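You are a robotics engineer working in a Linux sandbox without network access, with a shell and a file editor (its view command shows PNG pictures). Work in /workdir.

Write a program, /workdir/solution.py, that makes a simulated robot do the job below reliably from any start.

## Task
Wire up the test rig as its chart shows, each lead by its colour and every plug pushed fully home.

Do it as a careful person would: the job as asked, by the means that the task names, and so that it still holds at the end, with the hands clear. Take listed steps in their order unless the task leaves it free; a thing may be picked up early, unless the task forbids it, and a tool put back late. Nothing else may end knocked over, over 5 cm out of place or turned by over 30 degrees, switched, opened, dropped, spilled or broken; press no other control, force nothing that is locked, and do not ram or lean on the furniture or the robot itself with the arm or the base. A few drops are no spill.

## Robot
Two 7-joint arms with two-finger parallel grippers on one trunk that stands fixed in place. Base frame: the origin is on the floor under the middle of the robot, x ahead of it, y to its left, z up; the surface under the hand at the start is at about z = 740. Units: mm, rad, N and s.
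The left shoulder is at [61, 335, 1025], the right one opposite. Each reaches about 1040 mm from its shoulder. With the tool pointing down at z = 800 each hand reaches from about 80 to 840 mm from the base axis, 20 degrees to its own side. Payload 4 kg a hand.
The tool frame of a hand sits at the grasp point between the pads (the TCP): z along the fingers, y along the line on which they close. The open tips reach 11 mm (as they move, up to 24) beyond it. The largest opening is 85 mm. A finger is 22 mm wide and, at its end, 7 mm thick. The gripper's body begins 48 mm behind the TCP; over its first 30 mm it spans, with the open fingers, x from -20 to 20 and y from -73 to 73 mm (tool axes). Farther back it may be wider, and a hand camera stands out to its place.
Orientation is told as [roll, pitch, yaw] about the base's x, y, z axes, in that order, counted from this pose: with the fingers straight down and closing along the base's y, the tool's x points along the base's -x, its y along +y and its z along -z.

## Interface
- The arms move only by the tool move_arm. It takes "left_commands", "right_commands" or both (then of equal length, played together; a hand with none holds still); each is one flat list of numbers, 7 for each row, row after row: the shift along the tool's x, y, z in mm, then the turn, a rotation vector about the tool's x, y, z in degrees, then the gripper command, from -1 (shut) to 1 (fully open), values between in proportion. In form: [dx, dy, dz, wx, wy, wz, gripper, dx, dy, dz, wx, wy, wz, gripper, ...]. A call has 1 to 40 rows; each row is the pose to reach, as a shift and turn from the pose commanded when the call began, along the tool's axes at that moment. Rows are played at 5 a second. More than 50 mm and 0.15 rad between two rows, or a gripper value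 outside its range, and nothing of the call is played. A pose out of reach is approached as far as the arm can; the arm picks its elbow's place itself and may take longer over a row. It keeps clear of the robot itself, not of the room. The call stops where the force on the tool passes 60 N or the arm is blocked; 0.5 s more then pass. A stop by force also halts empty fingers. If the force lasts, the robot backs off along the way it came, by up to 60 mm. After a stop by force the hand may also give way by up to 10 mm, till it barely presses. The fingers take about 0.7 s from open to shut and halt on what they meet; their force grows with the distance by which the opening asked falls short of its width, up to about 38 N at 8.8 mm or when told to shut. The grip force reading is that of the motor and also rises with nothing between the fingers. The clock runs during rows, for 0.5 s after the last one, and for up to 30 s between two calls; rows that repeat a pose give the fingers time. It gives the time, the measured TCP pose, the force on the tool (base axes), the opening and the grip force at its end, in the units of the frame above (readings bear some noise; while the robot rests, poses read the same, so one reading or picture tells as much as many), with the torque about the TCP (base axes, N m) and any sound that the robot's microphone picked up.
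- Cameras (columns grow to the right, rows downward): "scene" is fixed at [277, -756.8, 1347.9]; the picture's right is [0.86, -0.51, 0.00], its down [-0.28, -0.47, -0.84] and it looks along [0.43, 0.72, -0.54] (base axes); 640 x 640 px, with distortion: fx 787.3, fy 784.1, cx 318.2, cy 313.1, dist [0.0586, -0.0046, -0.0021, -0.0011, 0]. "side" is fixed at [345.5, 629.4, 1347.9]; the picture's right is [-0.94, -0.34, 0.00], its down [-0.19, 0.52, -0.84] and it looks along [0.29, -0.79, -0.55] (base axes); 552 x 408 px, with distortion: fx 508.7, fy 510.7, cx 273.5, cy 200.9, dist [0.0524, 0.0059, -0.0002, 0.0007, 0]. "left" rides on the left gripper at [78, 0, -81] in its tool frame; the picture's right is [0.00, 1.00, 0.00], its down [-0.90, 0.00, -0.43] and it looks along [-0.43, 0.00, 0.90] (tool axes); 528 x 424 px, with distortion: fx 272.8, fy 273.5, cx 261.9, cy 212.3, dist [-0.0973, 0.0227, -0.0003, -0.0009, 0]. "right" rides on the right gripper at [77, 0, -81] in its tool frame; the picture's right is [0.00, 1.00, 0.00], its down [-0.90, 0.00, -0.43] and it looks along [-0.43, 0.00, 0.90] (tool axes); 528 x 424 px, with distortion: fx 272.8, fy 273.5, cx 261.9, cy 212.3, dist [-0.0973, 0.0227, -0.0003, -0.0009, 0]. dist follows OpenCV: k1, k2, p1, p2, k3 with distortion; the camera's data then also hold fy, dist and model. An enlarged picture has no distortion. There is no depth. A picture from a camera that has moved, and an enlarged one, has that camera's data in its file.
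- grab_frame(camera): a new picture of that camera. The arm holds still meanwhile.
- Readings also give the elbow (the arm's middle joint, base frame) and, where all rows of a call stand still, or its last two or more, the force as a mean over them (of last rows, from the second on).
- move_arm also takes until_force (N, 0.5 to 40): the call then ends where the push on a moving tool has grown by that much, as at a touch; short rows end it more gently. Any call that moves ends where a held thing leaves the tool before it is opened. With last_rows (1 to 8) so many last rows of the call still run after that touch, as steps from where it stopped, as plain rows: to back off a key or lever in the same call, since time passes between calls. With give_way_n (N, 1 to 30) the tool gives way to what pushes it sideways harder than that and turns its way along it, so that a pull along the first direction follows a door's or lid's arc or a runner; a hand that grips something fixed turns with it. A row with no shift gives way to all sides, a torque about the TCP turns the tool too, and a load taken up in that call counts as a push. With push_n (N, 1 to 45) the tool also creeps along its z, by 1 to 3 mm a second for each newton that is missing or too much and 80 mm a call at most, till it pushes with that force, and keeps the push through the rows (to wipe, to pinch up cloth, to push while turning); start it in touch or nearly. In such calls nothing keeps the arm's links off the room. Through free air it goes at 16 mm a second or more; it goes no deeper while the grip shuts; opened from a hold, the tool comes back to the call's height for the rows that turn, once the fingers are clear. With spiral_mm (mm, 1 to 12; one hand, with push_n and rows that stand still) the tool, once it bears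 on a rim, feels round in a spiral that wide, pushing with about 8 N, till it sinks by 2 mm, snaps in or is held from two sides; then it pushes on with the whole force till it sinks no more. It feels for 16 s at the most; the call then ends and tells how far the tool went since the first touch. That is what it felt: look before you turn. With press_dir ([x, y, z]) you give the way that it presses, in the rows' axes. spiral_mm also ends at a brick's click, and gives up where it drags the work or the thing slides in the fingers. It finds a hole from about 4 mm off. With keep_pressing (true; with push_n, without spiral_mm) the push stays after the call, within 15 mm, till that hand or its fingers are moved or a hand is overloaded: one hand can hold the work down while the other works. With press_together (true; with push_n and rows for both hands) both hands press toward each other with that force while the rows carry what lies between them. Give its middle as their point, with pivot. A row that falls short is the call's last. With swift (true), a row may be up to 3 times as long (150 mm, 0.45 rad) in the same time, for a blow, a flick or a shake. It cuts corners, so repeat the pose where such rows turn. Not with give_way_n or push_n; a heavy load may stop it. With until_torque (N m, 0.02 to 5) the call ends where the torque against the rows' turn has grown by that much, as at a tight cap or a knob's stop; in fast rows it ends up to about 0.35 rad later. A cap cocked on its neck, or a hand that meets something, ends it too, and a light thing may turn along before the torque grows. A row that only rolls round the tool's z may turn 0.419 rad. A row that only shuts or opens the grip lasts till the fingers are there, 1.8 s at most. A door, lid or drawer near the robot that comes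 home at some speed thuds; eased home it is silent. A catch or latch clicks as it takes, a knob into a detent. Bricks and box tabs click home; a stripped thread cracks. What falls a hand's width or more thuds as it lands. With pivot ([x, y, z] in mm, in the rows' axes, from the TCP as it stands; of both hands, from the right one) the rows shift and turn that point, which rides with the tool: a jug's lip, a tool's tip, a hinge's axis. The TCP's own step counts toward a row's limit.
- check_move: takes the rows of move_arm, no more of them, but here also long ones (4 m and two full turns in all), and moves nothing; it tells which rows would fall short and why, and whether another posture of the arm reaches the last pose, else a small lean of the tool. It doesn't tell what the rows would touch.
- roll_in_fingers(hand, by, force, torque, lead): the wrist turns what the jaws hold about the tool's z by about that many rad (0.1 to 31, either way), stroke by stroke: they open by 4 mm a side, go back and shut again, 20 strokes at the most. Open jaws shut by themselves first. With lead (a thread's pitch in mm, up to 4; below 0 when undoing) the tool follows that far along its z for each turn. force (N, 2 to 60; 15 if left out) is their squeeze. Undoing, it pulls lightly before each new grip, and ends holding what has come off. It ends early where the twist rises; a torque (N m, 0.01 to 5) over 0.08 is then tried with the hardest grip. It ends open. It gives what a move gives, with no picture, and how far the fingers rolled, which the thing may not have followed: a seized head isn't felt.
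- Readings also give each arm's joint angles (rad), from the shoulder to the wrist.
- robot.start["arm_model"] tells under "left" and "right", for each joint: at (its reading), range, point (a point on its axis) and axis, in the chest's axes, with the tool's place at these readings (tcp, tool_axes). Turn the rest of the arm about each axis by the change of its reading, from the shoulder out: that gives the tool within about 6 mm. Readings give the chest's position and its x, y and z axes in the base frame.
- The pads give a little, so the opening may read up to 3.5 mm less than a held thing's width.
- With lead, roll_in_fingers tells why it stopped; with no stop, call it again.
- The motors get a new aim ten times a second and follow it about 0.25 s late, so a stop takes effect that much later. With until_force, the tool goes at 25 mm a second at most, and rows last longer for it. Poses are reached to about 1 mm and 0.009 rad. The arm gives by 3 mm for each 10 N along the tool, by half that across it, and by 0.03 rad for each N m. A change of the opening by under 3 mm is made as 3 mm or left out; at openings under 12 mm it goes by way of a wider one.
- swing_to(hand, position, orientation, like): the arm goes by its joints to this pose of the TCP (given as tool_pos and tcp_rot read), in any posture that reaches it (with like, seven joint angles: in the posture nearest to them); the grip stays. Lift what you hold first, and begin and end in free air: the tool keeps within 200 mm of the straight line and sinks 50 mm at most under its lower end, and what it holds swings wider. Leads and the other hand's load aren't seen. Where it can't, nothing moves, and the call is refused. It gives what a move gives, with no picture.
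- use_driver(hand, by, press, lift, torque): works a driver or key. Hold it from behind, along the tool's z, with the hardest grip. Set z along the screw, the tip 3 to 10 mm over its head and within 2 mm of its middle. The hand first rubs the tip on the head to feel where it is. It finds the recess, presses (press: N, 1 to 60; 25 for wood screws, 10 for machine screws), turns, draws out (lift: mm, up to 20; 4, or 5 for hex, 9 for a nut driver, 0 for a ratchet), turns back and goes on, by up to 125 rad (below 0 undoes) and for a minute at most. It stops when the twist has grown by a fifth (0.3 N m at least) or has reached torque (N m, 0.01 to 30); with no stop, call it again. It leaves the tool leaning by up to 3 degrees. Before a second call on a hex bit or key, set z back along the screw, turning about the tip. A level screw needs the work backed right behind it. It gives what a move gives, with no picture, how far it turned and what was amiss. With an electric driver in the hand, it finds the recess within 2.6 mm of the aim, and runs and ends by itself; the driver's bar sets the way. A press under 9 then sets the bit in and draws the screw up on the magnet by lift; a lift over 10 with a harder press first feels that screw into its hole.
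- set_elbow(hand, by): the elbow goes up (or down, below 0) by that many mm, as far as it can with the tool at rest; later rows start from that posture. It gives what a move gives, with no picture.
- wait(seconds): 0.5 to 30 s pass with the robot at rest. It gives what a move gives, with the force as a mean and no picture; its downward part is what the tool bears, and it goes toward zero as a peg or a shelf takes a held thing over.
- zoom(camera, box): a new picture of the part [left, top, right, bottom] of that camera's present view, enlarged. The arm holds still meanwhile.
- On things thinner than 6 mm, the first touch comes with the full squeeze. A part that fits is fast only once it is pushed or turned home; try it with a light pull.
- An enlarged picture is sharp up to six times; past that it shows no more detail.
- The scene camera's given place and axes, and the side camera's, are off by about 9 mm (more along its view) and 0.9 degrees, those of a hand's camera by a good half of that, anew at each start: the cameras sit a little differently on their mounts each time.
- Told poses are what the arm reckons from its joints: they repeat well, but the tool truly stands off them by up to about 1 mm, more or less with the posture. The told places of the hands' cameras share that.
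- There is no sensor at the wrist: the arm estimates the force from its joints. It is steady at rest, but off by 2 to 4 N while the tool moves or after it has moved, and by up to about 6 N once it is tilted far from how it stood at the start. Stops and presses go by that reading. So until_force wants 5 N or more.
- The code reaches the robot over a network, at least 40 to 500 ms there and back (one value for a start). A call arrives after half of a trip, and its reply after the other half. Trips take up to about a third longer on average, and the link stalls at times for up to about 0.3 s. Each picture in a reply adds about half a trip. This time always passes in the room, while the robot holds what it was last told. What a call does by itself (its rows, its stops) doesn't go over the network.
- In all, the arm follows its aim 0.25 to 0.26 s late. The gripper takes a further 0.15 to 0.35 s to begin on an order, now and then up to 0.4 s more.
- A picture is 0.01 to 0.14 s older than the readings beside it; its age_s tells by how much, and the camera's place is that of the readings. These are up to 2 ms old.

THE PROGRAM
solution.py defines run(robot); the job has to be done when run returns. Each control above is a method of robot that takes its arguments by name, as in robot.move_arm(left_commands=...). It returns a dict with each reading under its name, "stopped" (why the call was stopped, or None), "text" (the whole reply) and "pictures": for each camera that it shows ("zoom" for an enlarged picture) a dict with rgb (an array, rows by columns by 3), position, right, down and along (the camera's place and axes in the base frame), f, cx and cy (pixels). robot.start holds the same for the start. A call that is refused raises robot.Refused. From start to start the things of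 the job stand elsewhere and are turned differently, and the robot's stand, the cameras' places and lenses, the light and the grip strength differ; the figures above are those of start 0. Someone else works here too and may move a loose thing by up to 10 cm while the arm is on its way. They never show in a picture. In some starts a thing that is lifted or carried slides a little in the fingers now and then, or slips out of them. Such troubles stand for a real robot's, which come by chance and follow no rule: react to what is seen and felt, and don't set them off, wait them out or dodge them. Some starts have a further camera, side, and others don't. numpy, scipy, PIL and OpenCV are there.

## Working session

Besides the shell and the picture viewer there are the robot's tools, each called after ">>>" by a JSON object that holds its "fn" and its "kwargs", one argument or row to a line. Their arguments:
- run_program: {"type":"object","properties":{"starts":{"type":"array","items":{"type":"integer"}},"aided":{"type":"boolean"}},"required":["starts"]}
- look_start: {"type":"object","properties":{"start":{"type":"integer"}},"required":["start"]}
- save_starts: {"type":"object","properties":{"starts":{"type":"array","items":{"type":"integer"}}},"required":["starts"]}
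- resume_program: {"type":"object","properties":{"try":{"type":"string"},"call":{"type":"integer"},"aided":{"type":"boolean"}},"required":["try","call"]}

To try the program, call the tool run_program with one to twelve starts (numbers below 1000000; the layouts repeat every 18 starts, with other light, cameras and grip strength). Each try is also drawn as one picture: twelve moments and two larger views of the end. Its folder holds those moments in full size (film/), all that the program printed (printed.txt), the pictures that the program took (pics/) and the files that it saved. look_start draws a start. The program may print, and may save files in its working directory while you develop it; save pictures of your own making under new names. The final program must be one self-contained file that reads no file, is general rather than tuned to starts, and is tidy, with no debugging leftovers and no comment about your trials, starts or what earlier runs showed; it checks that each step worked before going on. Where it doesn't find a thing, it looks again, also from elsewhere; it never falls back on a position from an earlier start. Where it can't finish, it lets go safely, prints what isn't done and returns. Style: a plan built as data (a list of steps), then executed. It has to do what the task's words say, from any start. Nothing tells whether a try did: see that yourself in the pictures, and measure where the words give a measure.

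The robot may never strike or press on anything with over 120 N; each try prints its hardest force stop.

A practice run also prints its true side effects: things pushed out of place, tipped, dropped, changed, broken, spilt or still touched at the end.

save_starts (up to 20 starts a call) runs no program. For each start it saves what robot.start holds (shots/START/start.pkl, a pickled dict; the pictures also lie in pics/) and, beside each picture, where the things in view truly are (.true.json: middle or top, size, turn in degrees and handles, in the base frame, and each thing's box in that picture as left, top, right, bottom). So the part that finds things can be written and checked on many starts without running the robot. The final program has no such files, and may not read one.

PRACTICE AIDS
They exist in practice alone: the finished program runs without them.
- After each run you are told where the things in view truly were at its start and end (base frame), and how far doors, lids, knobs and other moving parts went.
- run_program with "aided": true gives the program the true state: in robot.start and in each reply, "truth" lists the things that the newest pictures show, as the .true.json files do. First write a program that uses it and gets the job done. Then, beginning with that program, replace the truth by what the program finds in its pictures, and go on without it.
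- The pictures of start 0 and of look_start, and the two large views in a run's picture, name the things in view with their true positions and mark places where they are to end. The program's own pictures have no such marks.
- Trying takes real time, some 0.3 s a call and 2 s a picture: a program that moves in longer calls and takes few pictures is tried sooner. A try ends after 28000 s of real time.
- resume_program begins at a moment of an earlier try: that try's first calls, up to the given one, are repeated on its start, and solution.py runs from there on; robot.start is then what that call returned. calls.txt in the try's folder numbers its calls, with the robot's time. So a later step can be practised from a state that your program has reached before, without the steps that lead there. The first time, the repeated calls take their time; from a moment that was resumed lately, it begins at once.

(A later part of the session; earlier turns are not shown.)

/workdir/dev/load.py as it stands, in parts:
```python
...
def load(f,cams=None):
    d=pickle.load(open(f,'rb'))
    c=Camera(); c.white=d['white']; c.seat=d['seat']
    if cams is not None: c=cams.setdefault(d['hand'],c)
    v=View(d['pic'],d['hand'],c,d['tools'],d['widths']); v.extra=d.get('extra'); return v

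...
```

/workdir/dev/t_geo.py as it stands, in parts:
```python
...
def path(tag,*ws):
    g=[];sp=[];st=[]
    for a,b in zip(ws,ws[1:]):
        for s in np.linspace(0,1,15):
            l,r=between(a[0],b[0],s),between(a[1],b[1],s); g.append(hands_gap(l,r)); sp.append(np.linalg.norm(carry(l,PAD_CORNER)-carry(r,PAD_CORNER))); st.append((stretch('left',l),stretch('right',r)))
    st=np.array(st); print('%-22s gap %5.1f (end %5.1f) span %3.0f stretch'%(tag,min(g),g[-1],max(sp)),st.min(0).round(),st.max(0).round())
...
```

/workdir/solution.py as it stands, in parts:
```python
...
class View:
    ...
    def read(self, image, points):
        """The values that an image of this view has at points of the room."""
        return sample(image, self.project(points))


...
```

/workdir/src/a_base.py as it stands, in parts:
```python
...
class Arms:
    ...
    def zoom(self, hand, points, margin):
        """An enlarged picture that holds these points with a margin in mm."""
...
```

View /workdir/tmp/m1.png

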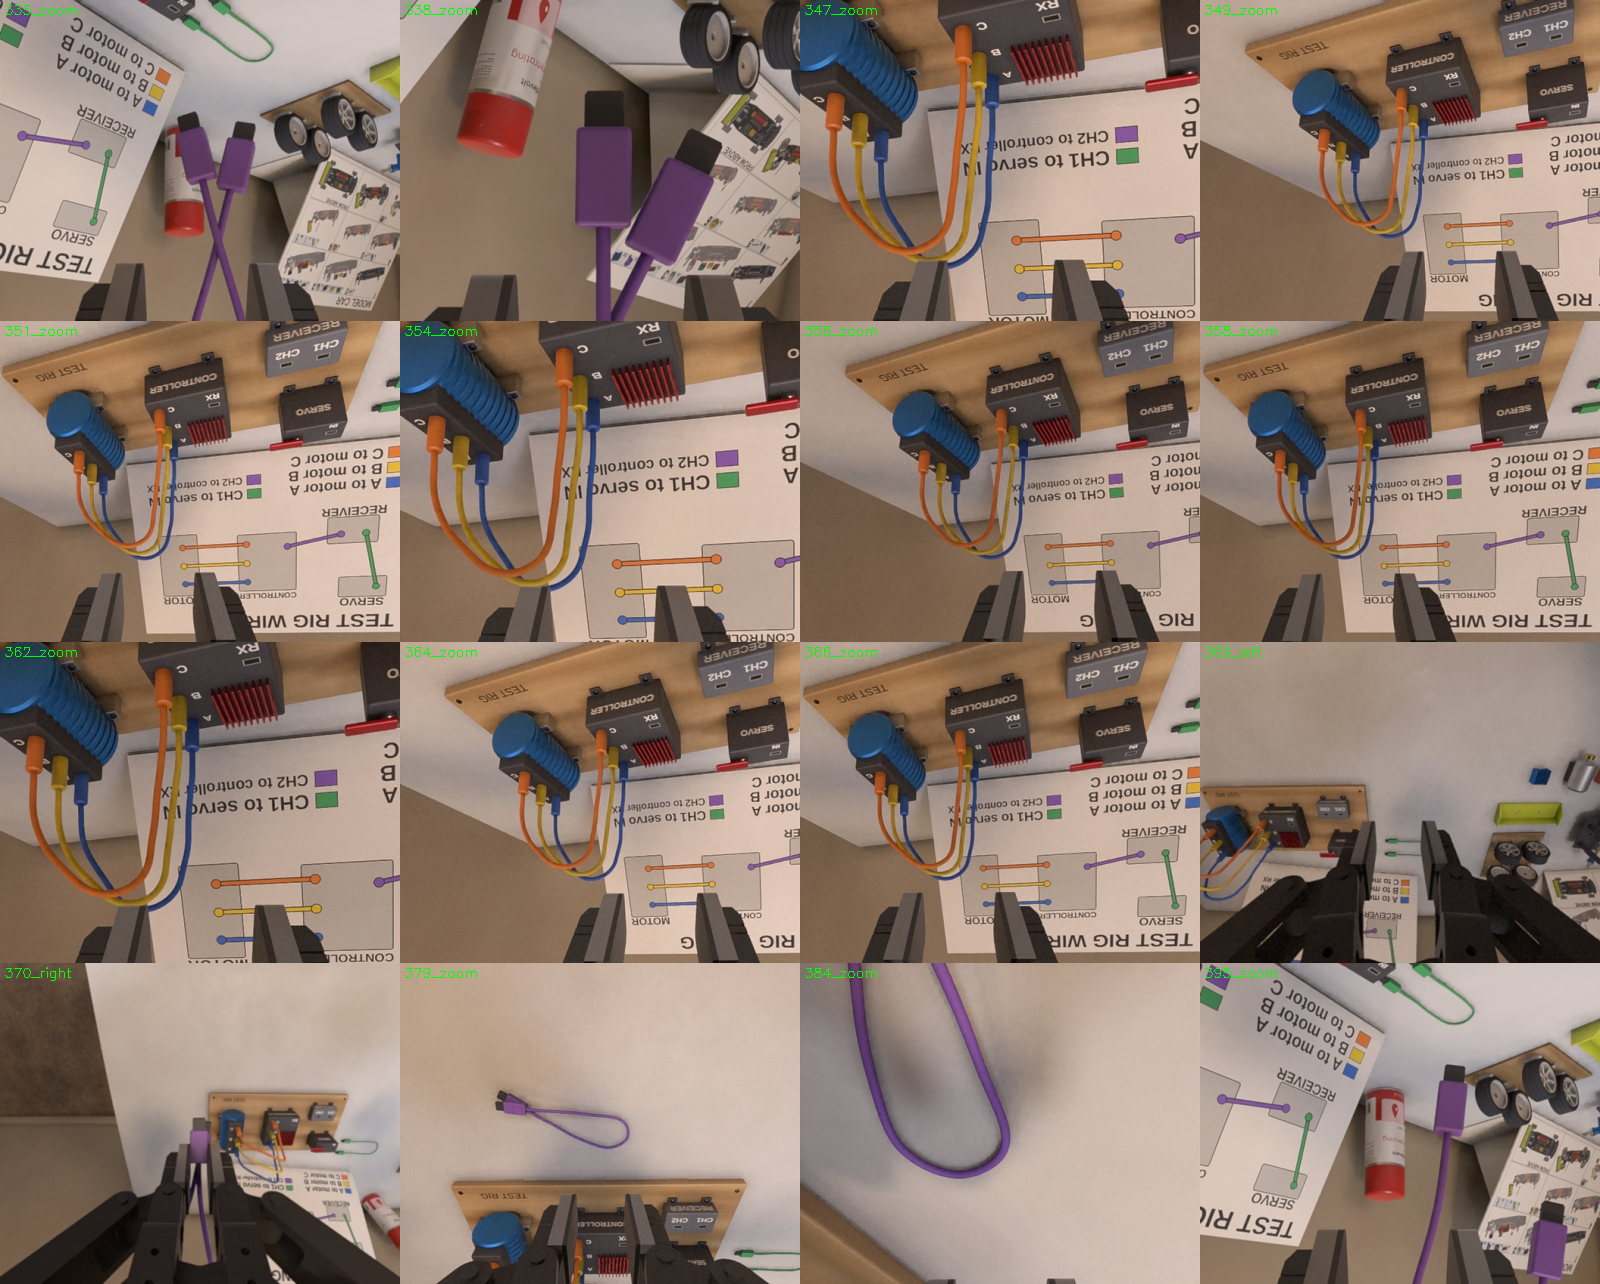

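View /workdir/tmp/m.png

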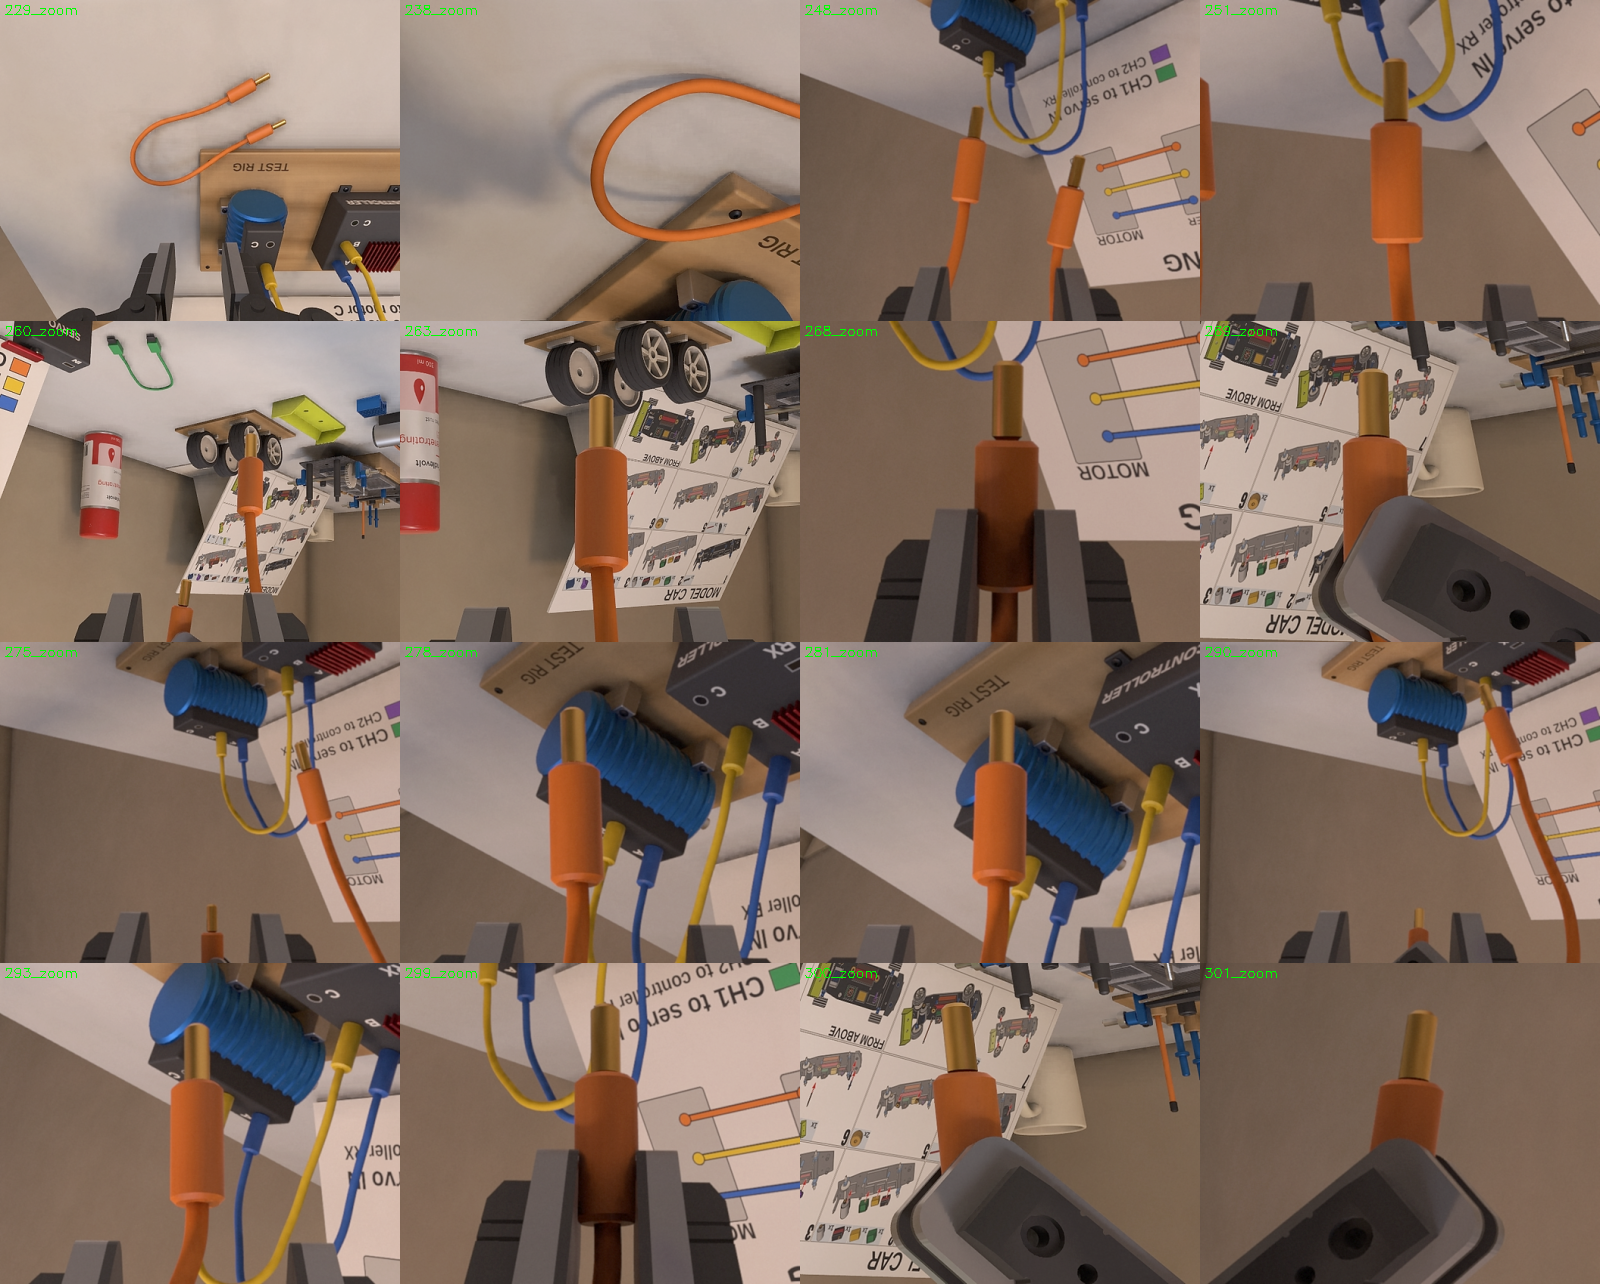

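```bash
cd /workdir && cmp solution.py runs/053_start83483/solution.py && cmp solution.py runs/052_start51012/solution.py && echo same && cat runs/053_start83483/pics/$(ls runs/053_start83483/pics | grep zoom.json | sed -n 9p) | head -c 700; echo; python3 - <<'E'
import json,glob,os,numpy as np
for d in sorted(glob.glob('runs/05[23]_start*')):
    out=[]
    for f in sorted(glob.glob(d+'/pics/*.json')):
        b=os.path.basename(f)
        if b.startswith('000') or 'true' in b: continue
        j=json.load(open(f)); n=int(b[:3])
        pos=j.get('position'); al=j.get('along')
        if n>26 and pos and ('zoom' not in b or (al[2]<-0.9 and pos[2]<1010)): out.append(b[:3]+('' if 'zoom' in b else b[4].upper()))
    print(d[5:], len(out), ' '.join(out), '|', open(d+'/printed.txt').read().count('setback'))
E
```

```text
same
{"position": [634.4, -285.6, 976.4], "right": [0.0043, 1.0, 0.0032], "down": [0.8168, -0.0054, 0.577], "along": [0.577, 0.0002, -0.8168], "f": 314.1, "cx": 265.5, "cy": 271.6, "age_s": 0.045}
052_start51012 0  | 0
052_start51103 0  | 0
052_start51194 0  | 0
052_start51285 0  | 0
052_start51376 0  | 1
052_start51467 0  | 1
052_start51558 0  | 0
052_start51649 3 027R 159L 160R | 3
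052_start51740 0  | 0
052_start51831 0  | 0
052_start51922 0  | 1
052_start52013 0  | 0
053_start72012 0  | 1
053_start72103 0  | 2
053_start72194 0  | 0
053_start72285 0  | 0
053_start72376 0  | 1
053_start72467 0  | 0
053_start83028 0  | 1
053_start83119 0  | 2
053_start83210 1 027R | 1
053_start83301 2 369L 370R | 3
053_start83392 0  | 0
053_start83483 0  | 0
```

```bash
cd /workdir && python3 - <<'E'
import json,glob,os
for d in sorted(glob.glob('runs/05[23]_start*')):
    out=[]
    for f in sorted(glob.glob(d+'/pics/*zoom.json')):
        j=json.load(open(f)); n=int(os.path.basename(f)[:3]); p,a=j['position'],j['along']
        if n>26 and j['f']<420 and p[2]<1000 and a[2]<-0.6: out.append('%d(%d,%d)'%(n,p[0],p[1]))
    print(d[5:], len(out), ' '.join(out), '|', open(d+'/printed.txt').read().count('left the tool'), open(d+'/printed.txt').read().count('slipped'))
E
```

```text
052_start51012 5 29(671,-368) 133(593,-370) 225(395,-213) 309(402,113) 391(617,197) | 0 0
052_start51103 4 131(633,-273) 227(513,-202) 311(447,141) 412(638,279) | 0 0
052_start51194 4 132(565,-331) 230(436,-185) 322(413,133) 408(630,230) | 0 0
052_start51285 4 122(603,-282) 213(480,-296) 329(482,254) 409(601,281) | 0 0
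052_start51376 5 27(659,-348) 126(576,-276) 212(406,-266) 311(443,255) 443(626,274) | 1 0
052_start51467 8 27(707,-371) 127(433,-227) 219(355,-237) 309(526,171) 312(578,225) 391(527,196) 394(490,120) 396(489,261) | 0 0
052_start51558 4 131(548,-240) 221(483,-221) 310(446,218) 389(613,284) | 0 0
052_start51649 12 30(651,-377) 143(404,-275) 145(401,-362) 169(406,-290) 172(352,-366) 174(352,-224) 268(368,-58) 284(362,-85) 287(362,-164) 290(307,-11) 381(341,114) 459(555,242) | 0 1
052_start51740 4 117(503,-241) 217(353,-159) 310(370,259) 386(566,311) | 0 0
052_start51831 5 27(634,-364) 128(555,-322) 218(423,-272) 312(437,179) 392(648,288) | 0 0
052_start51922 5 27(680,-272) 125(539,-291) 230(426,-146) 317(446,167) 393(587,276) | 0 0
052_start52013 5 29(714,-329) 128(643,-389) 228(422,-313) 317(531,161) 401(662,230) | 0 0
053_start72012 4 124(418,-147) 212(424,-287) 300(433,252) 383(688,283) | 1 0
053_start72103 7 29(663,-368) 131(635,-400) 229(538,-246) 232(488,-326) 234(488,-183) 356(497,119) 440(654,211) | 0 0
053_start72194 5 30(659,-455) 122(538,-433) 213(351,-313) 297(371,54) 381(641,109) | 0 0
053_start72285 5 27(666,-343) 125(547,-304) 218(405,-238) 312(495,276) 393(663,253) | 0 0
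053_start72376 5 27(634,-277) 131(514,-285) 225(464,-219) 309(511,325) 386(638,198) | 1 0
053_start72467 5 28(631,-289) 127(501,-244) 222(344,-220) 308(436,291) 390(553,265) | 0 0
053_start83028 5 29(630,-295) 126(416,-149) 221(422,-290) 313(432,254) 390(682,255) | 0 1
053_start83119 7 27(659,-357) 125(630,-384) 221(534,-241) 225(485,-323) 227(486,-182) 347(500,112) 428(651,201) | 0 0
053_start83210 5 30(656,-448) 131(535,-433) 245(347,-319) 332(372,43) 412(624,94) | 1 0
053_start83301 5 143(552,-290) 239(404,-239) 322(492,271) 379(393,-18) 461(662,238) | 0 0
053_start83392 5 28(632,-273) 134(507,-293) 227(462,-222) 311(508,332) 388(687,228) | 0 0
053_start83483 5 28(634,-285) 120(502,-236) 210(346,-215) 305(436,288) 385(547,270) | 0 0
```

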